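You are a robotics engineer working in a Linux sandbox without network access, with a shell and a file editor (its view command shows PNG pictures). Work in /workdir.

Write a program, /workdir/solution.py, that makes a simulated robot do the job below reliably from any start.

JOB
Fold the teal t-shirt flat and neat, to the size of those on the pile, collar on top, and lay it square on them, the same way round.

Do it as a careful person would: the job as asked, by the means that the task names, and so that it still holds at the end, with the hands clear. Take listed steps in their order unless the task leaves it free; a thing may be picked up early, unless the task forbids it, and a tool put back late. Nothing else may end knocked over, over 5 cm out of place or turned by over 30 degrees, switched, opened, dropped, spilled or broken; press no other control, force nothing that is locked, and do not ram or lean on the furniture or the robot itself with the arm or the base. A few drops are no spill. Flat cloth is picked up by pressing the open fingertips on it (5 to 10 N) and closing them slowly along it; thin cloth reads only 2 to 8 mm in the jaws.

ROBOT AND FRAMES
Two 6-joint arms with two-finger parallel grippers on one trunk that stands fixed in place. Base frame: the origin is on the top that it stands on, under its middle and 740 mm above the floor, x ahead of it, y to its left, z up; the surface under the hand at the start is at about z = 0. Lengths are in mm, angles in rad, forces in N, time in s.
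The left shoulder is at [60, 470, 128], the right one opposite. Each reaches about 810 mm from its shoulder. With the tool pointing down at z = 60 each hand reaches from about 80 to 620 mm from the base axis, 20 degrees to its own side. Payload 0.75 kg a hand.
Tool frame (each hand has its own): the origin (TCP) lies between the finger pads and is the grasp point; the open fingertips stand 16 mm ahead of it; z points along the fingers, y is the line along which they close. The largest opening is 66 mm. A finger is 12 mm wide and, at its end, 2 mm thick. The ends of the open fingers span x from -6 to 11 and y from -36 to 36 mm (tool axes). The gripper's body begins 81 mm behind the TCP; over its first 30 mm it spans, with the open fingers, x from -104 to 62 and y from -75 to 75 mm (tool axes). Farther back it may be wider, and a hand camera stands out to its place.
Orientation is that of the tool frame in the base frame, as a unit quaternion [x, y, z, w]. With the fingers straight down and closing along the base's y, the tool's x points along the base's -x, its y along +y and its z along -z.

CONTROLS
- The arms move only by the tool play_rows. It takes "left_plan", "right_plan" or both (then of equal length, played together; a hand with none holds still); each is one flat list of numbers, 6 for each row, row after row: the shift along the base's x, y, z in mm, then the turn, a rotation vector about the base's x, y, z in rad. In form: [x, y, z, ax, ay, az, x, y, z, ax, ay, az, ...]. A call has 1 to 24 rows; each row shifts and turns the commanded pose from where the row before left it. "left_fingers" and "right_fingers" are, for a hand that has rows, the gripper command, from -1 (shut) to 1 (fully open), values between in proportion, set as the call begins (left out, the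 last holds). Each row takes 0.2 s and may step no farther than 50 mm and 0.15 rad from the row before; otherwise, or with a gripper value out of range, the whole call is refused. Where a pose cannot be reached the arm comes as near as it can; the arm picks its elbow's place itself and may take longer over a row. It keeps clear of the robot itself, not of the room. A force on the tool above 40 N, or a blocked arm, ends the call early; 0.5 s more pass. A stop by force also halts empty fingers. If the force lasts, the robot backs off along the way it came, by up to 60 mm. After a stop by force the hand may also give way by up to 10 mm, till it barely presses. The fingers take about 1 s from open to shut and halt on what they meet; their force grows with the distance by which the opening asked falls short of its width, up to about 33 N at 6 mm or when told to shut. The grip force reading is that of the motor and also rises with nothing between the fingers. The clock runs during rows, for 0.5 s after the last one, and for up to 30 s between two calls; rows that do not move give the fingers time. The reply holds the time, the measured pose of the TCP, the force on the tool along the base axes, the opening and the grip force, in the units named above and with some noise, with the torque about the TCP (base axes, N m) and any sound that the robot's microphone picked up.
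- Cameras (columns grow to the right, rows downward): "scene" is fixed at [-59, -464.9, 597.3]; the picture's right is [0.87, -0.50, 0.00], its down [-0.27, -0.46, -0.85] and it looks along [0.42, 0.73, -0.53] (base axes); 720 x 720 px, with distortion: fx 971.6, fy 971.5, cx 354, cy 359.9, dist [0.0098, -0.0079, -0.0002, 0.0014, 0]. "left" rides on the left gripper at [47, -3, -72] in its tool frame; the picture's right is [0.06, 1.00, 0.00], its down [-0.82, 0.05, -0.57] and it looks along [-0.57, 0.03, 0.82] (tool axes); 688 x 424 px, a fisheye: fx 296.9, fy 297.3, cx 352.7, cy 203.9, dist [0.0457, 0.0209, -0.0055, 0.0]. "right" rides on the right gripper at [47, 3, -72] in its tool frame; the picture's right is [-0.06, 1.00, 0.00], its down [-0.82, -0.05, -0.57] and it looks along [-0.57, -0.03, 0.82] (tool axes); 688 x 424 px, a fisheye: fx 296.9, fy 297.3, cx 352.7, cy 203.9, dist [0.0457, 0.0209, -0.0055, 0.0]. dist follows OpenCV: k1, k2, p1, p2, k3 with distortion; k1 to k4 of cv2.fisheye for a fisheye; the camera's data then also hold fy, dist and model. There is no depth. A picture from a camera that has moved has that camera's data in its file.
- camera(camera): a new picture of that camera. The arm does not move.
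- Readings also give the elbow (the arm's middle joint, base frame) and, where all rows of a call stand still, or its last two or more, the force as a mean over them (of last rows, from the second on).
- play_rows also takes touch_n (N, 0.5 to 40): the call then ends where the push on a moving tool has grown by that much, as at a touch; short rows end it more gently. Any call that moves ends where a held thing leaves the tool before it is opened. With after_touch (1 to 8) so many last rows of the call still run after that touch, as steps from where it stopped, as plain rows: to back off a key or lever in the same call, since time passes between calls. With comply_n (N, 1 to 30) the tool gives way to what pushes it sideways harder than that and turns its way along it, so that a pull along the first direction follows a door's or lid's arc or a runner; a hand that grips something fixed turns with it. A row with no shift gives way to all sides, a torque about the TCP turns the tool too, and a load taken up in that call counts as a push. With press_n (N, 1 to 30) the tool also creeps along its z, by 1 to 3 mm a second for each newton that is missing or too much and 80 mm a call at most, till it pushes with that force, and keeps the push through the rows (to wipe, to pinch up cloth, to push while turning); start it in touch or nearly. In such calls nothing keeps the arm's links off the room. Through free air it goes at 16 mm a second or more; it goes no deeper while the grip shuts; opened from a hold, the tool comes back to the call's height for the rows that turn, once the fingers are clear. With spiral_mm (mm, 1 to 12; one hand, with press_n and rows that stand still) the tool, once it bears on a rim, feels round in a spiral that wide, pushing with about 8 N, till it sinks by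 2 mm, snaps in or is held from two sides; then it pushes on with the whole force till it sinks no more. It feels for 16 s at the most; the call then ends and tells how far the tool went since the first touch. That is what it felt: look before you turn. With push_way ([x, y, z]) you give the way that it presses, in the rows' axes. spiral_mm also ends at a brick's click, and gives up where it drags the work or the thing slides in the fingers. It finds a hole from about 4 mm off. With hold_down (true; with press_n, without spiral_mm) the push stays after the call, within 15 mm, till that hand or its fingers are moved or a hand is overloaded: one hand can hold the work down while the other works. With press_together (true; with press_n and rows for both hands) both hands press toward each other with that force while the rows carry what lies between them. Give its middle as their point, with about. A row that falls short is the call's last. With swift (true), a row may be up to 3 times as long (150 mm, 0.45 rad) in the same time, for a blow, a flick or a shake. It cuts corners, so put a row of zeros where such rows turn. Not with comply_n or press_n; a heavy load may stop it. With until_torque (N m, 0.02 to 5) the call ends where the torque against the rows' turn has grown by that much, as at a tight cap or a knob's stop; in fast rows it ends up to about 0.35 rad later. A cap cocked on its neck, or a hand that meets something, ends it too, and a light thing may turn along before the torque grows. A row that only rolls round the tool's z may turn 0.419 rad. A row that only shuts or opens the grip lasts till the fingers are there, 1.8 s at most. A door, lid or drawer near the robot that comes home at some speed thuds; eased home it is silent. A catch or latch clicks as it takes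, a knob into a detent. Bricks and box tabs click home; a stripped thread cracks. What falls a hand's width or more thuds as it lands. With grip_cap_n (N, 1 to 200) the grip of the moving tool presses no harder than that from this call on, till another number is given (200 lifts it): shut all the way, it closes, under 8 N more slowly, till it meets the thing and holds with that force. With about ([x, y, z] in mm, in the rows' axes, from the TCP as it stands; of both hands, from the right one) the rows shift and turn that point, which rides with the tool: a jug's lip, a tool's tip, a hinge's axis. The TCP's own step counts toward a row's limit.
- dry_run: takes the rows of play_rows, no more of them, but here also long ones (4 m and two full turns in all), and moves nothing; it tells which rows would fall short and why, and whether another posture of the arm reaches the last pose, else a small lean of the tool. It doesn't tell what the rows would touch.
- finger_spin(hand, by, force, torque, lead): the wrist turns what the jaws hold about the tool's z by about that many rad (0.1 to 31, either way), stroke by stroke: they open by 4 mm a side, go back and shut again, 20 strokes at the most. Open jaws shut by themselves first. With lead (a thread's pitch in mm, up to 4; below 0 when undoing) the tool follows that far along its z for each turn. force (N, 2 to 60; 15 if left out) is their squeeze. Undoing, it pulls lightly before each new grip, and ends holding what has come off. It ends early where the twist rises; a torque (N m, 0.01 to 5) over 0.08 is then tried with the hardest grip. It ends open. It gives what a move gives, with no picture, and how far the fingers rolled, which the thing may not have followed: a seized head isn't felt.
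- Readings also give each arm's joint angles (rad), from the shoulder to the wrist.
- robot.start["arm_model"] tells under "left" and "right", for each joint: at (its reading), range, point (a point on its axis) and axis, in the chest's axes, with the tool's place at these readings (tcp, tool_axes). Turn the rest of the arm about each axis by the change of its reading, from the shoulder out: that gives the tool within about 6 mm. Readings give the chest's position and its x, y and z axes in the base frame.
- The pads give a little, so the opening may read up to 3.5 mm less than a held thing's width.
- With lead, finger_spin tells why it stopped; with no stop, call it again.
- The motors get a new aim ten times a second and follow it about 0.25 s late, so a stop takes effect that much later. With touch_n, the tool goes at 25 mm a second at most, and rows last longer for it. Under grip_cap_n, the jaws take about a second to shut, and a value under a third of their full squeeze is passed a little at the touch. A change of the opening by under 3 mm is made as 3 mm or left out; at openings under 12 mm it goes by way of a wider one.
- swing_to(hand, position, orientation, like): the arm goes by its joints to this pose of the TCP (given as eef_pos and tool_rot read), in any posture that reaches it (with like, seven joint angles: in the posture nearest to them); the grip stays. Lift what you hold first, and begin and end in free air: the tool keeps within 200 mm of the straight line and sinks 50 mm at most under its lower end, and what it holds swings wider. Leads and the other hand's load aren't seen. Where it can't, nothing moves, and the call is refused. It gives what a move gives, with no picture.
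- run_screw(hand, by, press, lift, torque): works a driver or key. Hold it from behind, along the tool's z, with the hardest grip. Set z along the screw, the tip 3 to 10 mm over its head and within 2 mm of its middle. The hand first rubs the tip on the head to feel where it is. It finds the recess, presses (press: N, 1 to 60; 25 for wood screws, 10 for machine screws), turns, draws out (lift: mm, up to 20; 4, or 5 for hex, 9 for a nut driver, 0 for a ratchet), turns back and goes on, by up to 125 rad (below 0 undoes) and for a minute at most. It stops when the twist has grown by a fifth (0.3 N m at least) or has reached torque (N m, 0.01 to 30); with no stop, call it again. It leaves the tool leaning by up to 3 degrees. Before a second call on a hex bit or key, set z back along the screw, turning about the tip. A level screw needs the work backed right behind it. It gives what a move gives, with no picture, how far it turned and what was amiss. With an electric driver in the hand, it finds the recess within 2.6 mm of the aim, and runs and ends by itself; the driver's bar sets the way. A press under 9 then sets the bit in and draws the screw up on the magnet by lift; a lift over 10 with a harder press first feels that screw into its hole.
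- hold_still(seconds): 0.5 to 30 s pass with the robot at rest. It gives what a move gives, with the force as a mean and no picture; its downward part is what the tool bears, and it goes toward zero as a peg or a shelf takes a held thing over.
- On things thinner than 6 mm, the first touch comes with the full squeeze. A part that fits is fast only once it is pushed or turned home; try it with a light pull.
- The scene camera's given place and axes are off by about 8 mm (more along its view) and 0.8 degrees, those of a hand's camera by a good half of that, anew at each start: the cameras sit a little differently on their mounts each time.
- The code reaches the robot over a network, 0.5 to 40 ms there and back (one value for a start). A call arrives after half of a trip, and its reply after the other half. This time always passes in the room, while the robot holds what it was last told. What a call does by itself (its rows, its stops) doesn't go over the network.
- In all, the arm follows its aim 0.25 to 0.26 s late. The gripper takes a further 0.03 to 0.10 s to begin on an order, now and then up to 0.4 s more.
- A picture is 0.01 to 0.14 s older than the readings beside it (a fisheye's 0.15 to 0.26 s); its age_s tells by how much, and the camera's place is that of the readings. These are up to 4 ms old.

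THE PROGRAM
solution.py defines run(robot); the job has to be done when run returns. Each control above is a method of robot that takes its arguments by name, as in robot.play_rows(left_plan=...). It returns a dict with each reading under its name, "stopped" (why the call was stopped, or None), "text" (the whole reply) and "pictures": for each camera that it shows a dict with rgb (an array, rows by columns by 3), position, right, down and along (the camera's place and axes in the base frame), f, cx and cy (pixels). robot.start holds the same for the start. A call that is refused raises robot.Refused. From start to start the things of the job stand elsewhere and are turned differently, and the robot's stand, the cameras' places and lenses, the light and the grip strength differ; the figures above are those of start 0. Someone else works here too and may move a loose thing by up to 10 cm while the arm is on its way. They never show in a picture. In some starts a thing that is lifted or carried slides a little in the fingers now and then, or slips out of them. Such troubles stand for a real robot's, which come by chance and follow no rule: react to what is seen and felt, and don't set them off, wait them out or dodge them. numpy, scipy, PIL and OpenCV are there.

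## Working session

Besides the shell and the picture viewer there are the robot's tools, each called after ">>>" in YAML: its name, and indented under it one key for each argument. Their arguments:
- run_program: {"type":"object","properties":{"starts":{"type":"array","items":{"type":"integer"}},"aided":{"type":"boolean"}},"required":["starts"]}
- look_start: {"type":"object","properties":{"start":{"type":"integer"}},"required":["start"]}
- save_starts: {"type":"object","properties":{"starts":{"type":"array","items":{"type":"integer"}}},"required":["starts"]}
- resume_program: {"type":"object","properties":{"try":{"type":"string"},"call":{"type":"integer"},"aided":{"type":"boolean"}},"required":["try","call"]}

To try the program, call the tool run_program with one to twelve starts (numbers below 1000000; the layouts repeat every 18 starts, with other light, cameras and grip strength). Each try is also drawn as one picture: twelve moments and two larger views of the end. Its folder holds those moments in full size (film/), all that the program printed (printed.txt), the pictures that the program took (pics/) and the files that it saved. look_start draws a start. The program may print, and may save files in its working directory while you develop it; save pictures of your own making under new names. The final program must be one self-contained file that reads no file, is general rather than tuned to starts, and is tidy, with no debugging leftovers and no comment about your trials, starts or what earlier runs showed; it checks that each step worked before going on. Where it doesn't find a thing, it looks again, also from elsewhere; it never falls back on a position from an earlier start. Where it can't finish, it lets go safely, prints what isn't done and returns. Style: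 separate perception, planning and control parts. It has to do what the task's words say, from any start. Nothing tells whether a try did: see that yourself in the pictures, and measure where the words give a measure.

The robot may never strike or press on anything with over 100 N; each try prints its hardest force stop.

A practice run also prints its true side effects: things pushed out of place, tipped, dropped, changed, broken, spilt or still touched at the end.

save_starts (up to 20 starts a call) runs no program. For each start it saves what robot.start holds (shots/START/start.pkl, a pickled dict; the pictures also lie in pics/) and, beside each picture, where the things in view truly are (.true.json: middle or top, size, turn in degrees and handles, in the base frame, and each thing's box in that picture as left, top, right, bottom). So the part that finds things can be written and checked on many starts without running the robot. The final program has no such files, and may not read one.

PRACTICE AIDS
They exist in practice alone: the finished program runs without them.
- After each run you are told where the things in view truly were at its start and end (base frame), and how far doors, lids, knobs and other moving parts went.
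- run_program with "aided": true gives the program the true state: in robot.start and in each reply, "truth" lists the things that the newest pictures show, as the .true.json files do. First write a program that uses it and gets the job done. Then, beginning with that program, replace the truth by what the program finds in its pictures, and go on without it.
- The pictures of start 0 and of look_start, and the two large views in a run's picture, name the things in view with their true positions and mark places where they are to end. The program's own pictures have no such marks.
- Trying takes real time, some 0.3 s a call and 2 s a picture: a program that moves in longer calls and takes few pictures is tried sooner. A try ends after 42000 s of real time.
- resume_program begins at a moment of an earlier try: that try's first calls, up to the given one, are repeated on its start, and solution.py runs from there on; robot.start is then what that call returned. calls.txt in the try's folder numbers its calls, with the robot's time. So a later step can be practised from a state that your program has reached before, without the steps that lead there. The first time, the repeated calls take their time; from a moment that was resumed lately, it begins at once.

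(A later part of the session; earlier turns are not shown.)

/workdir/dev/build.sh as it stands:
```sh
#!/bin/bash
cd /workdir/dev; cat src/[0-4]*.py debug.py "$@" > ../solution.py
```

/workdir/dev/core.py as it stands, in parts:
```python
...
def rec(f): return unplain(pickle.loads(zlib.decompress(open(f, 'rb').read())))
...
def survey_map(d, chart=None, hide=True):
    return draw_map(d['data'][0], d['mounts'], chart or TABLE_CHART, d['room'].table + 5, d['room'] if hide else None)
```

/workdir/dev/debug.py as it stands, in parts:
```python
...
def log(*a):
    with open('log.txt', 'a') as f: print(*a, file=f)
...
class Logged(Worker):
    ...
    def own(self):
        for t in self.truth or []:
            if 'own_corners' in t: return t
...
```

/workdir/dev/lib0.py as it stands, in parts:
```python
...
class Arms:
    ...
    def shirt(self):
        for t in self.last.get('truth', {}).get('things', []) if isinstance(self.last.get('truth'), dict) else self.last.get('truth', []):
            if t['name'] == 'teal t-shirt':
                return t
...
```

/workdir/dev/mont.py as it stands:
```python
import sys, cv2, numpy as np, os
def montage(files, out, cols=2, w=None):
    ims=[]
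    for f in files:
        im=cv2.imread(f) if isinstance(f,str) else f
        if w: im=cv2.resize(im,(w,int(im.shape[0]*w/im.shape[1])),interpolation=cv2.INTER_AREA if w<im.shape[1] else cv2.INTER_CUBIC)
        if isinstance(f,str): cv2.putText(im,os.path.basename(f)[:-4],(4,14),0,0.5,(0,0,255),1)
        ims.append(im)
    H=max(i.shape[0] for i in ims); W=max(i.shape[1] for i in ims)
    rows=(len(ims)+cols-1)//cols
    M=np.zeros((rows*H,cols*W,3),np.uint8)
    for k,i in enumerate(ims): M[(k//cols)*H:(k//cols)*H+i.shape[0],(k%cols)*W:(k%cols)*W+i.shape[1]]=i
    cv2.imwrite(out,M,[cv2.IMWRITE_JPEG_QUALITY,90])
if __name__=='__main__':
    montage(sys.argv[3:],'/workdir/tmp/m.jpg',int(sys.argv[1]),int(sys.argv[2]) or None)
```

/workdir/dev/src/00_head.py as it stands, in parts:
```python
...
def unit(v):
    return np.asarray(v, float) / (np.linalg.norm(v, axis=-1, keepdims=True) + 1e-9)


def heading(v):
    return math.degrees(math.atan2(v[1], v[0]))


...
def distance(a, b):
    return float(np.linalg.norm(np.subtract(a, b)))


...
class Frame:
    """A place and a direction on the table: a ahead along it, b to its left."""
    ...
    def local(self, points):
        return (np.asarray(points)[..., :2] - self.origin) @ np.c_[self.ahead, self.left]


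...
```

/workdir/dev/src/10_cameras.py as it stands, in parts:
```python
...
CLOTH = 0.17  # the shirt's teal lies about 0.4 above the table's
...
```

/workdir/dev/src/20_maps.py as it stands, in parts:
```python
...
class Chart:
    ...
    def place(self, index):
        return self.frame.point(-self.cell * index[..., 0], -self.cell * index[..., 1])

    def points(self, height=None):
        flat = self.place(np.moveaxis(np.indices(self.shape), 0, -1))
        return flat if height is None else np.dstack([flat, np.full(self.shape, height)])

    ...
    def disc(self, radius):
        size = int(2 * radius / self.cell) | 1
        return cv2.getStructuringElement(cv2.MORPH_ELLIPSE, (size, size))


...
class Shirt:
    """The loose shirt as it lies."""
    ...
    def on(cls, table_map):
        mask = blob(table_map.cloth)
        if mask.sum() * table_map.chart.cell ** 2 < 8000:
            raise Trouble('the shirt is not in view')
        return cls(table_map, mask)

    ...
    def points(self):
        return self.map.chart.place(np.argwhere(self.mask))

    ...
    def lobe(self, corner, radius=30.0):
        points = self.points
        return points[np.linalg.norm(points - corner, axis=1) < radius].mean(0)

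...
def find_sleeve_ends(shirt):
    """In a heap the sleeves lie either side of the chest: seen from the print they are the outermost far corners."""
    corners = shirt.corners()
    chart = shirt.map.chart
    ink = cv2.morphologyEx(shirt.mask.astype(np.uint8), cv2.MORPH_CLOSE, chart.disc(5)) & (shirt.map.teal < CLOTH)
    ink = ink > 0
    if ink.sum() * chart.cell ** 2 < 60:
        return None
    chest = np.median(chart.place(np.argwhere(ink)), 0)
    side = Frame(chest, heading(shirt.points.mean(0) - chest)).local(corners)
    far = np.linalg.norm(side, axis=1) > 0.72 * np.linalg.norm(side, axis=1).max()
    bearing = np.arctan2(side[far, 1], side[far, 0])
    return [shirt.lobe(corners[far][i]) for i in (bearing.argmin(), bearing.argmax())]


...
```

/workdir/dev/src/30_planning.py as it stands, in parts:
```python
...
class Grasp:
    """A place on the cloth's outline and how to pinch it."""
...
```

```bash
cd /workdir && cat dev/src/30_planning.py dev/src/40_control.py
```

```text
# ---------------------------------------------------------------- planning: arm postures

SHOULDER = {'left': np.array([60.0, 470.0, 128.0]), 'right': np.array([60.0, -470.0, 128.0])}
UPPER_ARM, FOREARM, WRIST = 305.9, 300.0, 199.8
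DOWN = Rot.from_quat([0, 1, 0, 0])
YAW_MIDDLE = {'left': -55.0, 'right': 55.0}  # the wrist rolls half a turn either way from about here
HAND_BALLS = np.array([  # x, y, z, radius in tool axes: fingers, body, both cameras, wrist
    [0, -22, -50, 20], [0, 22, -50, 20], [0, -48, -96, 30], [0, 48, -96, 30], [44, 0, -88, 22],
    [-55, 0, -105, 25], [-95, 0, -125, 38], [0, 0, -140, 38], [0, 0, -200, 44]], float)
FOREARM_BALLS = np.array([0.2, 0.4, 0.6, 0.8])
BALL_RADII = np.r_[HAND_BALLS[:, 3], np.full(len(FOREARM_BALLS), 32.0)]
POLE = ((0.0, 60.0, 58.0), (60.0, 120.0, 40.0), (120.0, 900.0, 20.0))  # from z, to z, radius
WALL_HEIGHT = 340.0
SIDE_LIMIT = 560.0
TILTS = np.array([t for t in itertools.product(np.arange(-80, 81, 8.0), repeat=2) if np.hypot(*t) <= 80])
FORBIDDEN = 1000.0
HOVER = 65.0


def rotation(yaw, tilt):
    """The tool pointing down, turned by yaw, its fingers then leaned by the vector tilt."""
    yaw, tilt = np.radians(yaw), np.radians(tilt)
    zero = np.zeros_like(yaw)
    lean = Rot.from_rotvec(np.stack([tilt[..., 1], -tilt[..., 0], zero], -1))
    return lean * Rot.from_rotvec(np.stack([zero, zero, yaw], -1)) * DOWN


@dataclass
class Pose:
    """Where the fingertips are and how the tool is turned; at yaw 0 they close along y."""
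    tip: np.ndarray
    yaw: float = 0.0
    tilt: np.ndarray = field(default_factory=lambda: np.zeros(2))

    @classmethod
    def of(cls, hand, tip, rot):
        z = rot.apply(UP)
        tilt = unit(z[:2]) * math.degrees(math.acos(np.clip(-z[2], -1, 1)))
        yaw = heading((rot.inv() * rotation(0.0, tilt)).inv().apply([1, 0, 0]) * [1, -1, 1])
        return cls(tip, YAW_MIDDLE[hand] + wrap(yaw - YAW_MIDDLE[hand]), tilt)

    @property
    def rot(self):
        return rotation(self.yaw, self.tilt)

    def moved(self, shift):
        return replace(self, tip=self.tip + shift)

    def drawn_back(self, by):
        return self.moved(-by * self.rot.apply(UP))

    def blend(self, other, part):
        return Pose(*(a + (b - a) * part for a, b in
                      ((self.tip, other.tip), (self.yaw, other.yaw), (self.tilt, other.tilt))))


def postures(hand, tip, yaw, tilt):
    """For many tool turns at one tip place: the balls that bound the arm, and how far it is overstrained."""
    tool = rotation(yaw, tilt).as_matrix()
    tcp = tip - TIP * tool[:, :, 2]
    wrist = tcp - WRIST * tool[:, :, 2]
    w = wrist - SHOULDER[hand]
    out, stretch = np.hypot(w[:, 0], w[:, 1]), np.linalg.norm(w, axis=1)
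    swing = np.arctan2(w[:, 1], w[:, 0])
    span = np.clip(stretch, 50, UPPER_ARM + FOREARM - 0.01)
    upper = np.arctan2(out, w[:, 2]) - np.arccos((UPPER_ARM ** 2 + span ** 2 - FOREARM ** 2) / (2 * UPPER_ARM * span))
    fore = np.arctan2(out - UPPER_ARM * np.sin(upper), w[:, 2] - UPPER_ARM * np.cos(upper))
    arm = Rot.from_euler('ZY', np.c_[swing, fore]).as_matrix()
    rest = np.einsum('nji,njk->nik', arm, tool)
    twist = np.arctan2(rest[:, 1, 2], rest[:, 0, 2])
    pitch = np.arccos(np.clip(rest[:, 2, 2], -1, 1))
    roll = swing - np.radians(yaw)
    roll += np.radians(wrap(np.degrees(np.arctan2(rest[:, 2, 1], -rest[:, 2, 0]) - roll)))
    limits = (pitch - 2.08, 0.4 - pitch, abs(twist) - 1.7, abs(roll) - 2.8, upper - 1.4, fore - upper - 2.8)
    strain = np.maximum(stretch - 588, 0) + np.maximum(130 - out, 0) + 100 * np.maximum(limits, 0).sum(0)
    hand_balls = tcp[:, None] + np.einsum('nij,bj->nbi', tool, HAND_BALLS[:, :3])
    arm_balls = wrist[:, None] - FOREARM * FOREARM_BALLS[:, None] * arm[:, None, :, 2]
    return np.concatenate([hand_balls, arm_balls], 1), strain


def room_clearance(room, balls):
    """The least gap between each set of balls and the table, the wall, the pole and the pile."""
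    z = balls[..., 2] - room.table
    gaps = [z + 6, SIDE_LIMIT + 20 - abs(balls[..., 1]),
            np.maximum(-room.wall.local(balls)[..., 0], z - WALL_HEIGHT)]
    from_pole = np.hypot(balls[..., 0], balls[..., 1])
    gaps += [np.hypot(np.maximum(from_pole - radius, 0), np.maximum(z - top, 0)) for _, top, radius in POLE]
    if room.pile:
        pile = room.pile
        outside = np.maximum(abs(pile.frame.local(balls)) - [pile.length / 2, pile.width / 2], 0)
        gaps.append(np.hypot(np.linalg.norm(outside, axis=-1), np.maximum(balls[..., 2] - pile.top, 0)))
    return (np.min(gaps, 0) - BALL_RADII).min(-1)


def crowding(gap):
    return FORBIDDEN * (gap < 8) + 20 * np.maximum(8 - gap, 0) + 0.6 * np.maximum(30 - gap, 0)


def best_poses(room, choices, back=0.0):
    """choices: hand -> (tip, yaws, tilts, costs). Gives the cheapest poses that keep clear, and their cost.

    With back, they must also keep clear when drawn back that far along the fingers.
    """
    rated = {}
    for hand, (tip, yaw, tilt, cost) in choices.items():
        balls, strain = postures(hand, tip, yaw, tilt)
        if back:
            drawn_back, more = postures(hand, tip - back * rotation(yaw, tilt).apply(UP), yaw, tilt)
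            strain, cost = np.maximum(strain, more), cost + crowding(room_clearance(room, drawn_back))
        cost = cost + FORBIDDEN * (strain > 0) + 20 * strain + crowding(room_clearance(room, balls))
        order = np.argsort(cost)
        order = np.r_[order[:40], order[40:600:8]]
        rated[hand] = order, cost[order], balls[order]
    if len(rated) == 1:
        picks, total = [0], next(iter(rated.values()))[1][0]
    else:
        (_, cost_a, balls_a), (_, cost_b, balls_b) = rated.values()
        apart = np.linalg.norm(balls_a[:, None, :, None] - balls_b[None, :, None], axis=-1)
        cost = cost_a[:, None] + cost_b + crowding((apart - BALL_RADII[:, None] - BALL_RADII).min((2, 3)))
        picks, total = np.unravel_index(cost.argmin(), cost.shape), cost.min()
    poses = {}
    for (hand, (tip, yaw, tilt, _)), pick in zip(choices.items(), picks):
        index = rated[hand][0][pick]
        poses[hand] = Pose(np.asarray(tip, float), float(yaw[index]), tilt[index])
    return poses, float(total)


def free_choices(wish, before=None, twists=(0, -15, 15, -30, 30, -45, 45, -60, 60)):
    """Any turn of the tool, priced by how far it is from the wish and from the pose before."""
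    yaw = np.repeat(wish.yaw + np.array(twists, float), len(TILTS))
    tilt = np.tile(TILTS + wish.tilt, (len(twists), 1))
    cost = 0.8 * abs(yaw - wish.yaw) + np.linalg.norm(tilt - wish.tilt, axis=1)
    if before:
        cost += 0.01 * ((yaw - before.yaw) ** 2 + ((tilt - before.tilt) ** 2).sum(1))
    return wish.tip, yaw, tilt, cost


def pinch_choices(tip, yaw, slack):
    """Turns that keep both fingertips level: the tool may lean only about the line along which they close."""
    twist, lean = (g.ravel() for g in np.meshgrid(np.arange(-slack, slack + 1, 5.0), np.arange(-48, 49, 3.0)))
    turn = np.radians(yaw + twist)
    return tip, yaw + twist, lean[:, None] * np.c_[np.cos(turn), np.sin(turn)], 1.5 * abs(twist) + abs(lean)


def plan_path(room, wishes, start=None):
    """wishes: a list of hand -> Pose. Gives the nearest poses that can be had, and their cost."""
    path, total = [], 0.0
    for wish in wishes:
        before = path[-1] if path else start or {}
        poses, cost = best_poses(room, {h: free_choices(w, before.get(h)) for h, w in wish.items()})
        path.append(poses)
        total += cost
    return path, total


@dataclass
class Grasp:
    """A place on the cloth's outline and how to pinch it."""
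    point: np.ndarray
    outward: np.ndarray
    closing: float  # the heading along which the fingers close
    inset: float = 5.0
    kind: str = 'corner'  # or 'edge', 'lobe'
    slack: float = 15.0
    sideways: float = 0.0

    @property
    def centre(self):
        return self.point - self.inset * self.outward + self.sideways * left_of(self.outward)


@dataclass
class Way:
    """Where a hand carries what it holds: the place, how far that is turned, and the wished lean of the fingers."""
    tip: np.ndarray
    turn: float = 0.0
    tilt: np.ndarray = field(default_factory=lambda: np.zeros(2))


def plan_carry(room, grasps, legs):
    """The pinch poses from which the legs (lists of hand -> Way) are carried out best, the legs' poses, the cost."""
    plans = []
    ways = [way for leg in legs for way in leg]
    for flips in itertools.product((-90, 90), repeat=len(grasps)):
        yaws = {h: YAW_MIDDLE[h] + wrap(g.closing + flip - YAW_MIDDLE[h]) for (h, g), flip in zip(grasps.items(), flips)}
        pinch, cost = best_poses(room, {h: pinch_choices(np.r_[g.centre, room.table], yaws[h], g.slack)
                                        for h, g in grasps.items()}, HOVER)
        if plans and cost > FORBIDDEN:
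            continue
        wishes = [{h: Pose(w.tip, pinch[h].yaw + w.turn, w.tilt) for h, w in way.items()} for way in ways]
        path, more = plan_path(room, wishes, pinch)
        plans.append((3 * cost + more, pinch, path))
    cost, pinch, path = min(plans, key=lambda plan: plan[0])
    ends = np.cumsum([len(leg) for leg in legs])
    return pinch, [path[end - len(leg):end] for end, leg in zip(ends, legs)], cost


def plan_travel(room, start, goal):
    """A way for empty hands over the things on the table."""
    level = room.table + 130
    a, b = ({h: p.moved(UP * max(level - p.tip[2], 0)) for h, p in poses.items()} for poses in (start, goal))
    far = max(max(distance(a[h].tip, b[h].tip) / 110, abs(a[h].yaw - b[h].yaw) / 40) for h in goal)
    wishes = [{h: a[h].blend(b[h], part) for h in goal} for part in np.linspace(0, 1, 2 + int(far))]
    return plan_path(room, wishes)[0] + [goal]


# ---------------------------------------------------------------- control

MAX_ROWS = 24
MAX_TURN = 0.14  # rad in one row
FULL_OPENING = 66.0


class Arms:
    """Moves the hands in corrected coordinates: what the cameras showed to be wrong in the readings is taken out."""

    def __init__(self, robot):
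        self.robot = robot
        self.reading = robot.start
        self.turn_error = {h: Rot.identity() for h in HANDS}
        self.place_error = {h: np.zeros(3) for h in HANDS}

    def read_tool(self, hand):
        return np.array(self.reading[hand + '_eef_pos'], float), Rot.from_quat(self.reading[hand + '_tool_rot'])

    def pose(self, hand):
        tcp, rot = self.read_tool(hand)
        rot = self.turn_error[hand] * rot
        return Pose.of(hand, tcp + self.place_error[hand] + TIP * rot.apply(UP), rot)

    def poses(self, hands=HANDS):
        return {h: self.pose(h) for h in hands}

    def gap(self, hand):
        return self.reading[hand + '_finger_gap']

    def rows(self, hand, poses):
        tcp = np.array([p.tip - TIP * p.rot.apply(UP) for p in poses])
        rot = self.turn_error[hand].inv() * Rot.concatenate([p.rot for p in poses])
        return np.c_[np.diff(tcp, axis=0), (rot[1:] * rot[:-1].inv()).as_rotvec()]

    def play(self, rows, opening=None, **how):
        """Plays rows (hand -> array) in as many calls as they need."""
        count = len(next(iter(rows.values())))
        if opening is not None:
            how.update({h + '_fingers': 2 * opening / FULL_OPENING - 1 for h in rows})
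        for first in range(0, count, MAX_ROWS):
            plans = {h + '_plan': r[first:first + MAX_ROWS].ravel().tolist() for h, r in rows.items()}
            self.reading = self.robot.play_rows(**plans, **how)
            if self.reading['stopped']:
                raise Trouble('a move was stopped: ' + self.reading['stopped'])

    def follow(self, path, step=40.0, opening=None, rest=0):
        """Goes from the present poses through path (a list of hand -> Pose), at most step mm a row."""
        hands = list(path[0])
        track = {h: [self.pose(h)] for h in hands}
        for goal in path:
            count = 1
            for h in hands:
                a, b = track[h][-1], goal[h]
                turn = math.radians(math.hypot(b.yaw - a.yaw, distance(a.tilt, b.tilt)))
                turn = max(turn, 1.1 * (b.rot * a.rot.inv()).magnitude())
                count = max(count, math.ceil(distance(a.tip, b.tip) / step), math.ceil(turn / MAX_TURN))
            for h in hands:
                a = track[h][-1]
                track[h] += [a.blend(goal[h], (i + 1) / count) for i in range(count)]
        self.play({h: self.rows(h, t + t[-1:] * rest) for h, t in track.items()}, opening)

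    def stand(self, hands, rows, opening=None, **how):
        self.play({h: np.zeros((rows, 6)) for h in hands}, opening, **how)

    def picture(self, hand):
        return self.robot.camera(camera=hand)['pictures'][hand]
```

```bash
cd /workdir && cat dev/src/45_skills.py dev/e8.py dev/debug.py
```

```text
# ---------------------------------------------------------------- skills

CAMERA_FROM_TIP = np.array([47.0, 0.0, -88.0])
TABLE_CHART = Chart.around(Frame(np.array([310.0, 40.0]), 0.0), 760, 1000, 2.0)
PARKED = {'left': Pose(np.array([300.0, 330.0, 260.0])), 'right': Pose(np.array([300.0, -300.0, 250.0]))}
FIRST_LOOKS = [
    {'left': ((160, 170, 340), 0, (-8, 0)), 'right': ((200, -220, 320), 0, (-16, 0))},
    {'left': ((330, 140, 330), 0, (-16, 0)), 'right': ((340, -240, 290), 0, (-16, 0))},
    {'left': ((200, 40, 230), -20, (0, 0)), 'right': ((190, -330, 220), 20, (-8, 8))},
    {'left': ((210, 290, 280), -35, (0, 0)), 'right': ((220, -70, 270), 0, (-16, 0))}]
HELD = 0.9  # the least opening that tells of cloth in the jaws


class Worker:
    """Looks and handles cloth."""

    def __init__(self, robot):
        self.arms = Arms(robot)
        self.room = Room()
        self.mounts = {}

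    def note(self, what, *data):
        pass

    def view(self, hand):
        view = View.of(hand, self.arms.picture(hand), *self.arms.read_tool(hand))
        if hand not in self.mounts:
            return view
        return self.mounts[hand].fitted(view).corrected(self.arms.turn_error[hand], self.arms.place_error[hand])

    def travel(self, goal, exact=False):
        if not exact:
            goal = plan_path(self.room, [goal])[0][0]
        self.arms.follow(plan_travel(self.room, self.arms.poses(goal), goal), 48, FULL_OPENING, rest=2)

    def calibrate(self):
        """Looks from several places, learns the errors of cameras and arms, and finds the pile and the wall."""
        views = []
        for look in FIRST_LOOKS:
            self.travel({h: Pose(np.array(tip, float), yaw, np.array(tilt, float)) for h, (tip, yaw, tilt) in look.items()})
            views += [self.view(h) for h in HANDS]
        self.note('first', views)
        self.mounts = {h: find_mount([v for v in views if v.hand == h]) for h in HANDS}
        errors, views, places = adjust_views([self.mounts[v.hand].fitted(v) for v in views])
        for hand, (turn, shift) in errors.items():
            self.arms.turn_error[hand], self.arms.place_error[hand] = turn, shift
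        spot = find_print_spot(draw_map(views, self.mounts, TABLE_CHART, 50))[0]
        top = float(np.median(places[np.linalg.norm(places[:, :2] - spot, axis=1) < 70, 2]))
        self.room.pile = find_folded(draw_map(views, self.mounts, Chart.around(Frame(spot, 0), 400, 400, 1.5), top), top)
        self.room.wall = find_wall(draw_map(views, self.mounts, TABLE_CHART, self.room.table)) or self.room.wall
        self.room.pile = self.look_at_pile(top)

    def look_at_pile(self, top):
        frame, views = self.room.pile.frame, []
        for ahead in (-25, 45):
            pose = Pose(np.zeros(3), frame.angle, -20 * frame.ahead)
            tip = np.r_[frame.point(ahead), top + 340] - pose.rot.apply(CAMERA_FROM_TIP)
            self.travel({'left': PARKED['left'], 'right': pose.moved(tip)})
            views.append(self.view('right'))
        top_map = draw_map(views, self.mounts, Chart.around(frame, 460, 460, 1.0), top)
        self.note('pile', views, top_map)
        return find_folded(top_map, top)

    def survey(self, middle=140.0):
        """The loose shirt, seen from above by the left camera."""
        views = []
        for ahead, tilt in ((150, -8), (380, -16)):
            self.travel({'left': Pose(np.array([ahead, middle, 360.0]), 0.0, np.array([tilt, 0.0])), 'right': PARKED['right']})
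            views.append(self.view('left'))
        table_map = draw_map(views, self.mounts, TABLE_CHART, self.room.table + 5, self.room)
        self.note('survey', views, table_map)
        return Shirt.on(table_map)

    def aim(self, hand, grasp, shirt):
        """The grasp as a close look shows it."""
        view = self.view(hand)
        close = draw_map([view], self.mounts, Chart.around(Frame(grasp.point, 0.0), 150, 150, 1.0), self.room.table + 4, self.room)
        shift, differs = find_shift(shirt.map, close)
        point, near = grasp.point + shift, Shirt(close, close.cloth)
        self.note('aim', view, close, grasp, shift, differs)
        if differs > 0.12:
            raise Trouble('the shirt is not where it was seen')
        if grasp.kind == 'corner':
            point = near.extreme(grasp.outward, point, 22)
        elif grasp.kind == 'edge':
            point = near.edge(point, grasp.outward, 22)
        return replace(grasp, point=point)

    def pinch(self, shirt, grasps, poses, opening, press=6):
        hands = list(grasps)
        self.travel({h: p.drawn_back(HOVER) for h, p in poses.items()}, exact=True)
        poses = {h: replace(p, tip=np.r_[self.aim(h, grasps[h], shirt).centre, self.room.table]) for h, p in poses.items()}
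        self.arms.follow([{h: p.moved(28 * UP) for h, p in poses.items()}], 25, opening, rest=1)
        self.arms.follow([{h: p.moved(10 * UP) for h, p in poses.items()}], 15)
        self.arms.stand(hands, 5, press_n=press, push_way=[0, 0, -1])
        self.note('pressed', poses)
        self.arms.stand(hands, 6, 0, press_n=press, push_way=[0, 0, -1])
        self.note('shut', poses)
        self.room.table = float(np.mean([self.arms.pose(h).tip[2] for h in hands])) - 1
        self.arms.follow([{h: p.moved(35 * UP) for h, p in self.arms.poses(hands).items()}], 18)
        self.note('lifted', poses)
        self.check_hold(hands)

    def check_hold(self, hands):
        for hand in hands:
            if self.arms.gap(hand) < HELD:
                raise Trouble(f'the {hand} hand holds no cloth')

    def let_go(self, hands, away, opening=24):
        """Opens a little and draws the fingers off the cloth in the direction away (hand -> vector)."""
        self.arms.stand(hands, 1, opening)
        poses = self.arms.poses(hands)
        off = {h: p.moved(np.r_[away[h], 12]) for h, p in poses.items()}
        self.arms.follow([off, {h: p.drawn_back(30).moved(30 * UP) for h, p in off.items()}], 20)


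def across(frame, a, half, z, turn=0.0, tilt=(0, 0)):
    return {h: Way(np.r_[frame.point(a, s * half), z], turn, np.array(tilt, float)) for h, s in zip(HANDS, (1, -1))}

def carry(W, shirt, grasps, legs, opening, steps, shots=()):
    pinch, paths, cost = plan_carry(W.room, grasps, legs)
    log(W.stage, 'cost', round(cost))
    W.pinch(shirt, grasps, pinch, opening)
    for i, (path, step) in enumerate(zip(paths, steps)):
        W.arms.follow(path, step)
        W.note('at', path[-1])
        if i in shots: W.scene()
        W.check_hold(grasps)

def pile_left(room):
    p = room.pile
    return max(p.frame.point(a * p.length / 2, p.width / 2)[1] for a in (-1, 1))

def stage_a(W, yc):
    room = W.room
    W.stage = 'A'
    shirt = W.survey(100)
    ends = sorted(find_sleeve_ends(shirt), key=lambda p: -p[1])
    mid = shirt.points.mean(0)
    grasps = {h: Grasp(p, unit(p - mid), 100, 0, 'lobe', 30) for h, p in zip(HANDS, ends)}
    f = Frame(np.array([0.0, yc]), 0.0); z = room.table
    legs = [[{h: Way(np.r_[g.centre, z + 190]) for h, g in grasps.items()}, across(f, 250, 170, z + 370), across(f, 180, 225, z + 370)],
            [across(f, a, 225, z + h) for a, h in ((170, 300), (230, 220), (320, 130), (410, 70), (450, 35))]]
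    carry(W, shirt, grasps, legs, 43, (35, 30))
    W.let_go(HANDS, {h: np.zeros(2) for h in HANDS}, 33)

def hem_corners(shirt, f):
    return [shirt.extreme(unit(-f.ahead + s * f.left)) for s in (1, -1)]

def stage_b(W, yc, v):
    room = W.room
    W.stage = 'B'
    shirt = W.survey(yc)
    corners = hem_corners(shirt, Frame(np.zeros(2), 0.0))
    hem = Frame(np.mean(corners, 0), heading(corners[0] - corners[1]) - 90)
    width = distance(*corners)
    grasps = {}
    for h, p, s in zip(HANDS, corners, (1, -1)):
        out = unit(-hem.ahead + s * hem.left)
        if v['close'] == 'diag': grasps[h] = Grasp(p, out, heading(out), v['inset'], 'corner', 10)
        else:
            d = v['inset'] * hem.ahead - 9 * s * hem.left
            grasps[h] = Grasp(p, out, hem.angle, -d @ out, 'corner', 10, d @ left_of(out))
    half = abs(hem.local(grasps['left'].centre)[1]) + v.get('stretch', 0)
    wall = room.wall.origin[0] - (yc - room.wall.origin[1]) * math.tan(math.radians(room.wall.angle))
    neck = min(wall - 25, 535)
    f = Frame(np.array([neck, yc]), 0.0); z = room.table
    log('hem', width, half, 'neck', neck)
    L = 415
    end = -L - min(25, max(neck - L - 115, 0))
    turn = -hem.angle
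    legs = [[across(hem, 70, half, z + 150), across(hem, 150, half, z + 320), across(f, -70, half, z + 470, turn), across(f, -5, half, z + 450, turn)],
            [across(f, -d, half, z + h, turn, (t, 0)) for d, h, t in ((5, 415, 0), (100, 325, 0), (220, 215, 0), (330, 110, 15), (-end - 15, 35, 30))],
            [across(f, end, half, z + 10, turn, (30, 0))]]
    carry(W, shirt, grasps, legs, v['open'], (35, 28, 15), (0,))
    W.let_go(HANDS, {h: 12 * (g.outward if v['close'] == 'diag' else -f.ahead) for h, g in grasps.items()})

def stage_j(W, yc, v):
    room = W.room; pile = room.pile
    W.stage = 'J'
    shirt = W.survey(yc)
    chest, score = find_chest(shirt.map, pile)
    corners = hem_corners(shirt, chest)
    hem = Frame(np.mean(corners, 0), heading(corners[0] - corners[1]) - 90)
    log('chest', chest, score, 'hem', hem, distance(*corners))
    w = 180.0
    top = shirt.edge(chest.point(pile.length / 2 - 20, -w / 2), chest.ahead, 45)
    low = shirt.edge(hem.point(0, -w / 2), -hem.ahead, 45)
    line = Frame((top + low) / 2, heading(top - low))
    closing = line.angle + v['close']
    far, near = ('right', 'left') if v['lay'] != 'long' else ('left', 'right')
    grasps = {far: Grasp(top, line.ahead, closing, v['inset'], 'edge', 15), near: Grasp(low, -line.ahead, closing, v['inset'], 'edge', 15)}
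    half = distance(top, low) / 2 - v['inset'] + 3
    z = room.table
    def at(f, b, h, tilt=0.0):
        return {hand: Way(np.r_[f.point(s * half, b), z + h], wrap(f.angle - line.angle), tilt * f.left) for hand, s in ((far, 1), (near, -1))}
    wall = room.wall.origin[0] - (60 - room.wall.origin[1]) * math.tan(math.radians(room.wall.angle))
    if v['lay'] == 'long': f = Frame(np.array([line.origin[0], max(pile_left(room) + 150, 90)]), 0.0)
    elif v['lay'] == 'cross': f = Frame(np.array([min(wall - 140, 410), 90.0]), -90.0)
    else: f = Frame(np.array([300, 130.0]), -90.0)
    mid = Frame((line.origin + f.origin) / 2, (line.angle + f.angle) / 2)
    lift = [at(line, 40, 130), at(line, 90, 260), at(mid, 0, 370)]
    if v['lay'] == 'down':
        legs = [lift + [at(f, -130, 370)], [at(f, b, h, t) for b, h, t in ((-130, 330, 0), (-40, 250, 0), (90, 120, -15), (180, 35, -30))], [at(f, 195, 14, -30)]]
        away = f.left
    else:
        turn = v['turn']
        legs = [lift + [at(f, -70, 370)], [at(f, -65, 330), at(f, 15, 255), at(f, w / 2 + 5, turn)],
                [at(f, b, h, t) for b, h, t in ((w / 2 - 45, turn - 25, 0), (0, 100, 15), (-w / 2 + 20, 40, 30))], [at(f, -w / 2, 16, 30)]]
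        away = -f.left
    carry(W, shirt, grasps, legs, v['open'], (35, 25, 22, 15)[:len(legs) - 1] + (15,), (0, 1))
    W.let_go(HANDS, {h: 10 * away for h in HANDS})
    W.stage = 'K'
    W.survey(f.origin[1])

B_VAR = [dict(close='diag', inset=8, open=30), dict(close='v', inset=2, open=30), dict(close='diag', inset=3, open=36), dict(close='v', inset=6, open=24, stretch=5)]
J_VAR = [dict(lay='long', close=90, inset=10, open=32, turn=185), dict(lay='cross', close=90, inset=10, open=40, turn=185), dict(lay='down', close=90, inset=10, open=32),
         dict(lay='long', close=0, inset=6, open=32, turn=170), dict(lay='cross', close=-45, inset=10, open=32, turn=170), dict(lay='down', close=-45, inset=10, open=40)]
ORDER = [0, 1, 2, 4, 6, 7, 9, 11, 12, 13, 15, 16]

def run(robot):
    W = Logged(robot); W.closeups = True
    k = ORDER.index(LAYOUT[tuple(int(v) for v in W.own()['centre'][:2])])
    log('variant', B_VAR[k % 4], J_VAR[k // 2])
    try:
        W.calibrate()
        log(W.room.table, W.room.wall, W.room.pile.frame, W.room.pile.length, W.room.pile.width, W.room.pile.top)
        yc = max(130.0, pile_left(W.room) + 200)
        stage_a(W, yc)
        stage_b(W, yc, B_VAR[k % 4])
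        stage_j(W, yc, J_VAR[k // 2])
    except Trouble as e:
        log('TROUBLE', e); print(W.stage, e)
        W.scene()

# ---------------------------------------------------------------- development only
import pickle, time, zlib
T0 = time.time()
LAYOUT = {(312,22):0,(338,93):1,(220,99):2,(220,106):3,(330,46):4,(225,177):5,(305,108):6,(219,73):7,(205,139):8,(335,42):9,(285,159):10,(327,42):11,(327,69):12,(286,-5):13,(317,104):14,(342,35):15,(266,68):16,(322,146):17}
def plain(o):
    if isinstance(o, Rot): return ('Rot', o.as_quat())
    if hasattr(o, '__dataclass_fields__'): return (type(o).__name__, {k: plain(getattr(o, k)) for k in o.__dataclass_fields__})
    if isinstance(o, dict): return {k: plain(v) for k, v in o.items()}
    if isinstance(o, (list, tuple)): return [plain(v) for v in o]
    return o
def log(*a):
    with open('log.txt', 'a') as f: print(*a, file=f)
np.set_printoptions(suppress=True, precision=1, linewidth=200)
class Logged(Worker):
    count = 0
    stage = ''
    truth = None
    def __init__(self, robot):
        super().__init__(robot)
        self.truth = robot.start.get('truth')
        def picture(hand):
            r = robot.camera(camera=hand)
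            self.truth = r.get('truth')
            return r['pictures'][hand]
        self.arms.picture = picture
        play = self.arms.play
        def played(*a, **k):
            try: play(*a, **k)
            finally:
                for key, v in self.arms.reading.items():
                    if 'reach' in key or 'sound' in key or 'heard' in key: log('   !!', self.stage, self.arms.reading['t'], key[:30], str(v)[:110])
        self.arms.play = played
    def own(self):
        for t in self.truth or []:
            if 'own_corners' in t: return t
    def note(self, what, *data):
        a = self.arms
        s = f"{self.stage} {what} t={a.reading['t']} w={time.time()-T0:.0f}"
        if what in ('pressed', 'shut', 'lifted', 'at'):
            for h, p in data[0].items():
                q = a.pose(h)
                s += f" | {h[0]} {np.round(p.tip).astype(int)} e={q.tip - p.tip} yaw={q.yaw:.0f} tilt={np.round(q.tilt).astype(int)} g={a.gap(h)} F={np.round(a.reading[h+'_force']).astype(int)}"
            log(s)
            if what == 'lifted' and getattr(self, 'closeups', False):
                self.note('closeup', [self.view(h) for h in data[0]])
            return
        if what == 'aim': s += f" {data[0].hand} shift={data[3]} differs={data[4]:.3f}"
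        t = self.own()
        if what in ('survey', 'scene') and t: s += f" open={t['lies_open']} top={t['top_z']} own={np.round(t['own_corners']).astype(int).tolist()} neck={t['neck']}"
        log(s)
        self.count += 1
        data = [d for d in data if not isinstance(d, Map) or what == 'aim']
        with open(f'{self.count:03d}_{self.stage}_{what}.pkl', 'wb') as f:
            f.write(zlib.compress(pickle.dumps(plain(dict(data=data, room=self.room, mounts=self.mounts, truth=self.truth, turn=a.turn_error, place=a.place_error))), 1))
    def scene(self):
        p = self.arms.picture('scene')
        cv2.imwrite(f'{self.count:03d}_{self.stage}_scene{self.arms.reading["t"]}.jpg', p['rgb'][..., ::-1])
        t = self.own()
        if t: log(self.stage, 'scene', f"top={t['top_z']} own={np.round(t['own_corners']).astype(int).tolist()} neck={t['neck']}")
```

```bash
cd /workdir && cat dev/fake2.py dev/core.py
```

```text
# rendered kinematic stand-in: python3 fake2.py START [stages]; shirt drawings follow the releases
import pickle, json, numpy as np, sys, os, importlib.util, cv2, math, shutil, time
from scipy.spatial.transform import Rotation as Rot
exec(open('/workdir/dev/lib0.py').read())
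TEAL=(62,145,138)
def assets():
    f='/workdir/tmp/assets.pkl'
    if os.path.exists(f): return pickle.load(open(f,'rb'))
    def rect(s,name,z,c,ang):
        files,v,*_=pickle.load(open(f'/workdir/runs/006_start{s}/ba.pkl','rb')); k=[j for j,f in enumerate(files) if f.endswith(name+'.pkl')][0]
        pic=pickle.load(open(f'/workdir/runs/006_start{s}/c_{name}.pkl','rb'))['pic']; R=Rot.from_rotvec(v[k,:3],degrees=True)
        pic=dict(pic,position=pic['position']+v[k,3:],**{a:R.apply(pic[a]) for a in ('right','down','along')})
        A,B=np.meshgrid(np.arange(-200,200.),np.arange(-200,200.),indexing='ij'); t=math.radians(ang)
        P=np.stack([c[0]+A*math.cos(t)-B*math.sin(t),c[1]+A*math.sin(t)+B*math.cos(t),A*0+z],-1); uv=project(pic,P).astype(np.float32)
        im=cv2.remap(pic['rgb'],uv[...,0],uv[...,1],1); g=im.astype(float); m=((g[...,1]-g[...,0])/(g[...,1]+g[...,0]+15)>.2)
        from scipy import ndimage
        m=ndimage.binary_fill_holes(ndimage.binary_closing(m,iterations=2)); l,_=ndimage.label(m); return im,l==l[200,200]
    pile=rect(5,'right_11',49,(214,-157),37.5); m=np.zeros((400,400),np.uint8)
    cv2.fillPoly(m,[np.array([(200+b,200+a) for a,b in [(-107,-85),(-107,85),(85,90),(107,52),(97,0),(107,-52),(85,-90)]])],1)
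    im=pile[0].copy(); im[~pile[1]]=np.median(im[pile[1]],0)
    a=dict(pile=(im,m>0),heap=rect(5,'left_00',10,(225,177),48)); pickle.dump(a,open(f,'wb')); return a
AS=assets()
def drawing(poly,chest=None):
    im=np.zeros((800,800,3),np.uint8); im[:]=np.median(AS['pile'][0][AS['pile'][1]],0); m=np.zeros((800,800),np.uint8)
    if chest is not None: o=int(chest)+200; im[o+100:o+300,300:500]=AS['pile'][0][100:300,100:300]
    cv2.fillPoly(m,[np.array([(400+b,400+a) for a,b in poly],np.int32)],1); return im,m>0
def sym(half): return half+[(a,-b) for a,b in half[::-1]]
FLAT=sym([(200,0),(210,52),(175,125),(95,240),(15,200),(45,155),(-210,155)])
STRIP=sym([(200,0),(210,52),(190,90),(-210,90)])
SHAPES=dict(A=drawing(sym([(150,225),(100,225),(95,155),(-150,155)])),flat=drawing(FLAT,103),back=drawing(FLAT),strip=drawing(STRIP,103),backstrip=drawing(STRIP),
    side=drawing([(200,0),(210,52),(175,125),(95,240),(15,200),(45,155),(-210,155),(-210,-90),(190,-90),(210,-52)]),
    side2=drawing([(a,-b) for a,b in [(200,0),(210,52),(175,125),(95,240),(15,200),(45,155),(-210,155),(-210,-90),(190,-90),(210,-52)]]),
    packet=AS['pile'],backpacket=drawing(sym([(97,0),(107,52),(85,90),(-107,90)])),heap=AS['heap'])
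class Fake:
    class Refused(Exception): pass
    def __init__(s, n, script):
        s.start=pickle.load(open(f'/workdir/shots/{n}/start.pkl','rb')); th={}
        for c in ['scene','left','right']:
            for t in json.load(open(f'/workdir/shots/{n}/pics/000_{c}.true.json'))['things']: th[(t['name'],tuple(t['centre']))]=t
        s.start['truth']=s.truth=list(th.values()); s.st=dict(s.start); s.script=list(script); s.log=[]
        t=[t for t in s.truth if 'own_corners' in t][0]; c=np.array(t['own_corners']); d=c[3]-c[2]
        s.shirt=('heap',t['centre'][:2],math.degrees(math.atan2(d[1],d[0]))-90,4)
        p=max([t for t in s.truth if 'folded' in t['name']],key=lambda t:t['top_z']); c=np.array(p['corners'])[:,:2]; c=c[np.argsort(c[:,0])]; d=c[2]+c[3]-c[0]-c[1]
        s.pile=('pile',p['centre'][:2],math.degrees(math.atan2(d[1],d[0])),56)
        s.cam={}; s.shut=False; rng=np.random.default_rng(0)
        s.table=np.clip(np.array([190,180,160])+cv2.GaussianBlur(rng.normal(0,40,(900,900)),(0,0),3)[...,None],0,255).astype(np.uint8); s.table[(WALL+400)//2:]=(100,112,130)
        for h in HANDS:
            p=s.start['pictures'][h]; R=Rot.from_quat(s.st[h+'_tool_rot']); r,c=np.indices((424,688)); x=(c-p['cx'])/p['f']; y=(r-p['cy'])/p['fy']; rr=np.hypot(x,y)+1e-9
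            T=np.linspace(0,1.5,500); th=np.interp(rr,T*np.polyval(np.r_[p['dist'][::-1],1],T**2),T)
            ray=np.stack([np.sin(th)*x/rr,np.sin(th)*y/rr,np.cos(th)],-1); ax=R.inv().apply(np.array([p[k] for k in ('right','down','along')]))
            m=(np.hypot(c-352,r-204)>345).astype(np.uint8)
            for o in (-1,1):
                uv=project(p,np.array(s.st[h+'_eef_pos'])+R.apply([6,33.5*o,16])); cv2.fillPoly(m,[(np.array([[0,0],[-4,28],[55,300],[400,300],[400,60],[145,56]])*[o,1]+uv).astype(np.int32)],1)
            s.cam[h]=(R.inv().apply(p['position']-np.array(s.st[h+'_eef_pos'])),ax,ray@ax,m>0,p)
    def tips(s): return {h:np.array(s.st[h+'_eef_pos'])+Rot.from_quat(s.st[h+'_tool_rot']).apply([0,0,16]) for h in HANDS}
    def play_rows(s, **k):
        s.st=dict(s.st); n=0; hs=[h for h in HANDS if h+'_plan' in k]
        for h in HANDS:
            if h in hs:
                r=np.reshape(k[h+'_plan'],(-1,6)); n=len(r); assert 0<n<=24
                assert np.linalg.norm(r[:,:3],axis=1).max()<=50 and np.linalg.norm(r[:,3:],axis=1).max()<=.15, (np.linalg.norm(r[:,:3],axis=1).max(), np.linalg.norm(r[:,3:],axis=1).max())
                R=Rot.from_quat(s.st[h+'_tool_rot']); p=np.array(s.st[h+'_eef_pos'])
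                for v in r:
                    R=Rot.from_rotvec(v[3:])*R; p=p+v[:3]; q=ik(h,p,R)
                    if q[6]>603 or q[4]>2.2 or abs(q[5])>3.05: s.st[h+' hand out of reach']=f'{p.round()} {q.round(2)}'
                if 'press_n' in k: p[2]=1-R.apply([0,0,16])[2]
                s.st[h+'_eef_pos']=list(p); s.st[h+'_tool_rot']=list(R.as_quat())
                if h+'_fingers' in k: assert abs(k[h+'_fingers'])<=1; s.st[h+'_finger_gap']=max(3,33*(k[h+'_fingers']+1))
            else: assert h+'_fingers' not in k
        shut=any(s.st[h+'_finger_gap']<4 for h in HANDS)
        if s.shut and not shut and s.script: s.shirt=s.script.pop(0)(s,s.tips())
        s.shut=shut; s.st['t']=round(s.st['t']+.2*n+.5,1); out=s.st; s.st={k:v for k,v in s.st.items() if 'reach' not in k}
        return out
    def hold_still(s,seconds): return s.st
    def camera(s, camera):
        if camera=='scene': return dict(pictures=s.start['pictures'],truth=s.truth)
        off,ax,ray,mask,p=s.cam[camera]; R=Rot.from_quat(s.st[camera+'_tool_rot']); pos=np.array(s.st[camera+'_eef_pos'])+R.apply(off); d=ray@R.as_matrix().T
        hit=lambda z:(pos[:2]+d[...,:2]*((z-pos[2])/np.minimum(d[...,2:],-1e-3))).clip(-5e3,5e3).astype(np.float32)
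        P=hit(0); im=cv2.remap(s.table,(P[...,1]+900)/2,(P[...,0]+400)/2,1,borderMode=cv2.BORDER_REPLICATE)
        for name,c,ang,z in sorted((s.shirt,s.pile),key=lambda t:t[3]):
            tex,m=AS['pile'] if name=='pile' else SHAPES[name]; t=math.radians(ang); P=hit(z)-np.float32(c); o=len(tex)//2
            a=np.float32(P[...,0]*math.cos(t)+P[...,1]*math.sin(t)+o); b=np.float32(-P[...,0]*math.sin(t)+P[...,1]*math.cos(t)+o)
            w=cv2.remap(m.astype(np.float32),b,a,1)[...,None]; im=(im*(1-w)+w*cv2.remap(tex,b,a,1)).astype(np.uint8)
        im[mask]=45; A=R.apply(ax)
        return dict(pictures={camera:dict(p,rgb=im,position=pos,right=A[0],down=A[1],along=A[2])},truth=s.truth)
WALL=int(os.environ.get('WALL',580))
mid=lambda t:(t['left'][:2]+t['right'][:2])/2
SCRIPT=[lambda s,t:('A',mid(t)-[110,0],0,4),lambda s,t:('flat',mid(t)+[205,0],0,4)]
if __name__=='__main__':
    if os.path.exists('/workdir/dev/script.py'): exec(open('/workdir/dev/script.py').read())
    for n in sys.argv[1:]:
        d=f'/workdir/tmp/fake{n}'; shutil.rmtree(d,ignore_errors=True); os.makedirs(d); os.chdir(d)
        spec=importlib.util.spec_from_file_location('sol','/workdir/solution.py'); m=importlib.util.module_from_spec(spec); sys.modules['sol']=m; spec.loader.exec_module(m)
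        f=Fake(n,SCRIPT); t=time.time(); m.run(f); print(n,'t',f.st['t'],'cpu',round(time.time()-t))
import glob, pickle, time, sys, os
for _f in sorted(glob.glob('/workdir/dev/src/[0-4]*.py')): exec(compile(open(_f).read(), _f, 'exec'))
sys.path.insert(0,'/workdir/dev')
from mont import montage
np.set_printoptions(suppress=True,precision=1,linewidth=170)
def show(m, pts=(), mask=None, text=''):
    T=m.rgb[...,::-1].copy()
    cs,_=cv2.findContours((m.cloth if mask is None else mask).astype(np.uint8),cv2.RETR_LIST,cv2.CHAIN_APPROX_NONE)
    if mask is not False: cv2.drawContours(T,cs,-1,(0,255,255),1)
    for p,c in pts:
        i=-m.chart.frame.local(p)/m.chart.cell; cv2.circle(T,(int(round(i[1])),int(round(i[0]))),3,c,1)
    cv2.putText(T,text,(3,T.shape[0]-6),0,.5,(0,0,255),1)
    return T
import zlib
def unplain(o):
    if isinstance(o, tuple) and len(o) == 2 and isinstance(o[0], str):
        if o[0] == 'Rot': return Rot.from_quat(o[1])
        cls = globals()[o[0]]
        return cls(**{k: unplain(v) for k, v in o[1].items() if k in cls.__dataclass_fields__})
    if isinstance(o, dict): return {k: unplain(v) for k, v in o.items()}
    if isinstance(o, list): return [unplain(v) for v in o]
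    return o
def rec(f): return unplain(pickle.loads(zlib.decompress(open(f, 'rb').read())))
def own(d):
    for t in d['truth'] or []:
        if 'own_corners' in t: return t
def survey_map(d, chart=None, hide=True):
    return draw_map(d['data'][0], d['mounts'], chart or TABLE_CHART, d['room'].table + 5, d['room'] if hide else None)
```

```bash
cd /workdir && python3 - <<'E'
import re
s=open('dev/src/45_skills.py').read()
s=s.replace("for ahead, tilt in ((150, -8), (380, -16)):","for ahead, tilt in ((140, -8), (260, -16), (380, -16)):")
open('dev/src/45_skills.py','w').write(s)
E
dev/build.sh e8.py; cat > dev/t2.py <<'E'
exec(open('/workdir/dev/core.py').read())
for n in sys.argv[1:]:
    d=rec(sorted(glob.glob(f'/workdir/tmp/fake{n}/*A_survey.pkl'))[0]); m=survey_map(d); sh=Shirt.on(m)
    corners=sh.corners(); chart=m.chart
    ink=(cv2.morphologyEx(sh.mask.astype(np.uint8), cv2.MORPH_CLOSE, chart.disc(5)) & (m.teal < CLOTH))>0
    chest=np.median(chart.place(np.argwhere(ink)),0)
    side=Frame(chest,heading(sh.points.mean(0)-chest)).local(corners)
    r=np.linalg.norm(side,axis=1)
    print(n,[(int(heading(s)),round(x/r.max(),2)) for s,x in sorted(zip(side,r),key=lambda t:heading(t[0]))], r.max())
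E
time python3 dev/fake2.py 0 2 13; python3 dev/t2.py 0 2 13
```

```text
0 t 129.7 cpu 27
2 t 123.3 cpu 26
13 t 121.5 cpu 25
0 [(-163, np.float64(0.55)), (-129, np.float64(0.66)), (-110, np.float64(0.63)), (-35, np.float64(0.88)), (21, np.float64(1.0)), (73, np.float64(0.71)), (97, np.float64(0.58))] 164.98484778912277
2 [(-152, np.float64(0.26)), (-55, np.float64(0.71)), (-9, np.float64(1.0)), (30, np.float64(0.84)), (47, np.float64(0.7)), (124, np.float64(0.36)), (175, np.float64(0.31))] 203.34207631476568
13 [(-155, np.float64(0.35)), (-123, np.float64(0.34)), (-46, np.float64(0.78)), (0, np.float64(1.0)), (41, np.float64(0.77)), (59, np.float64(0.62)), (154, np.float64(0.32))] 201.12185361118767
real	1m18.130s
user	1m19.130s
sys	0m6.434s
```

```bash
cd /workdir && python3 - <<'E'
s=open('dev/src/20_maps.py').read()
s=s.replace("> 0.72 * np.linalg","> 0.68 * np.linalg")
open('dev/src/20_maps.py','w').write(s)
s=open('dev/e8.py').read()
s=s.replace("""    mid = shirt.points.mean(0)
    grasps = {h: Grasp(p, unit(p - mid), 100""","""    mid = shirt.points.mean(0)
    for i, c in enumerate(np.array(W.own()['own_corners'])[[3, 2], :2]):
        log('sleeve', ends[i], c)
        if distance(ends[i], c) > 50:
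            corners = shirt.corners()
            ends[i] = shirt.lobe(corners[np.linalg.norm(corners - c, axis=1).argmin()]); log('  replaced', ends[i])
    grasps = {h: Grasp(p, unit(p - mid), 100""")
open('dev/e8.py','w').write(s)
E
dev/build.sh e8.py; python3 dev/fake2.py 2; grep -v " at " tmp/fake2/log.txt | cut -c1-170
```

```text
2 t 124.5 cpu 25
variant {'close': 'diag', 'inset': 3, 'open': 36} {'lay': 'cross', 'close': 90, 'inset': 10, 'open': 40, 'turn': 185}
 first t=9.6 w=2
 pile t=13.8 w=8
0.0 Frame(origin=array([579. ,  -5.1]), angle=np.float64(-0.5)) Frame(origin=array([ 117.7, -206.3]), angle=np.float64(21.341996112652787)) 210.25960852006688 176.0202229
A survey t=21.1 w=9 open=0.25 top=64.0 own=[[187, 108, -5], [182, 83, -5], [250, 14, -5], [113, 152, -5]] neck=[223.0, 147.0, -5.0]
sleeve [126.9 135.3] [113. 152.]
sleeve [287.   27.3] [250.  14.]
A cost 70
A aim t=29.1 w=13 left shift=[-1.  0.] differs=0.007
A aim t=29.1 w=13 right shift=[-1. -1.] differs=0.008
A pressed t=32.6 w=13 | l [126 135   0] e=[0.  0.  0.9] yaw=-170 tilt=[0 0] g=43.0 F=[ 0  1 -1] | r [286  26   0] e=[0.  0.  1.1] yaw=190 tilt=[0 0] g=43.0 F=[1 1 0]
A shut t=34.3 w=13 | l [126 135   0] e=[0.  0.  0.9] yaw=-170 tilt=[0 0] g=3 F=[ 0  1 -1] | r [286  26   0] e=[0.  0.  1.1] yaw=190 tilt=[0 0] g=3 F=[1 1 0]
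A lifted t=35.2 w=13 | l [126 135   0] e=[ 0.   0.  35.9] yaw=-170 tilt=[0 0] g=3 F=[ 0  1 -1] | r [286  26   0] e=[ 0.   0.  36.1] yaw=190 tilt=[0 0] g=3 F=[1 1 0]
A closeup t=35.2 w=13
B survey t=57.2 w=14 open=0.25 top=64.0 own=[[187, 108, -5], [182, 83, -5], [250, 14, -5], [113, 152, -5]] neck=[223.0, 147.0, -5.0]
hem 304.06988962700296 149.91362447144184 neck 535
B cost 569
B aim t=63.2 w=18 left shift=[0. 0.] differs=0.006
B aim t=63.2 w=18 right shift=[ 0. -1.] differs=0.006
B pressed t=66.7 w=18 | l [193 281   0] e=[0.  0.  0.9] yaw=-135 tilt=[0 0] g=36.0 F=[ 0  1 -1] | r [194 -22   0] e=[0.  0.  1.1] yaw=-45 tilt=[0 0] g=36.0 F=[1 1 0]
B shut t=68.4 w=18 | l [193 281   0] e=[0.  0.  0.9] yaw=-135 tilt=[0 0] g=3 F=[ 0  1 -1] | r [194 -22   0] e=[0.  0.  1.1] yaw=-45 tilt=[0 0] g=3 F=[1 1 0]
B lifted t=69.3 w=18 | l [193 281   0] e=[ 0.   0.  35.9] yaw=-135 tilt=[0 0] g=3 F=[ 0  1 -1] | r [194 -22   0] e=[ 0.   0.  36.1] yaw=-45 tilt=[0 0] g=3 F=[1 1 0]
B closeup t=69.3 w=18
B scene top=64.0 own=[[187, 108, -5], [182, 83, -5], [250, 14, -5], [113, 152, -5]] neck=[223.0, 147.0, -5.0]
J survey t=91.8 w=20 open=0.25 top=64.0 own=[[187, 108, -5], [182, 83, -5], [250, 14, -5], [113, 152, -5]] neck=[223.0, 147.0, -5.0]
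chest Frame(origin=array([422., 130.]), angle=np.float64(0.0)) 0.9949511885643005 hem Frame(origin=array([111.8, 130.3]), angle=-0.07504354518682987) 305.4002619514266
J cost 578
J aim t=95.7 w=24 right shift=[1. 0.] differs=0.006
J aim t=95.7 w=24 left shift=[0. 0.] differs=0.008
J pressed t=99.2 w=24 | r [503  40   0] e=[0.  0.  1.1] yaw=5 tilt=[39  3] g=40.0 F=[1 1 0] | l [120  40   0] e=[0.  0.  0.9] yaw=-0 tilt=[0 0] g=40.0 F=[ 0  1 -1]
J shut t=100.9 w=24 | r [503  40   0] e=[0.  0.  1.1] yaw=5 tilt=[39  3] g=3 F=[1 1 0] | l [120  40   0] e=[0.  0.  0.9] yaw=-0 tilt=[0 0] g=3 F=[ 0  1 -1]
J lifted t=101.8 w=24 | r [503  40   0] e=[ 0.   0.  36.1] yaw=5 tilt=[39  3] g=3 F=[1 1 0] | l [120  40   0] e=[ 0.   0.  35.9] yaw=-0 tilt=[0 0] g=3 F=[ 0  1 -1]
J closeup t=101.8 w=24
J scene top=64.0 own=[[187, 108, -5], [182, 83, -5], [250, 14, -5], [113, 152, -5]] neck=[223.0, 147.0, -5.0]
J scene top=64.0 own=[[187, 108, -5], [182, 83, -5], [250, 14, -5], [113, 152, -5]] neck=[223.0, 147.0, -5.0]
K survey t=124.5 w=26 open=0.25 top=64.0 own=[[187, 108, -5], [182, 83, -5], [250, 14, -5], [113, 152, -5]] neck=[223.0, 147.0, -5.0]
```

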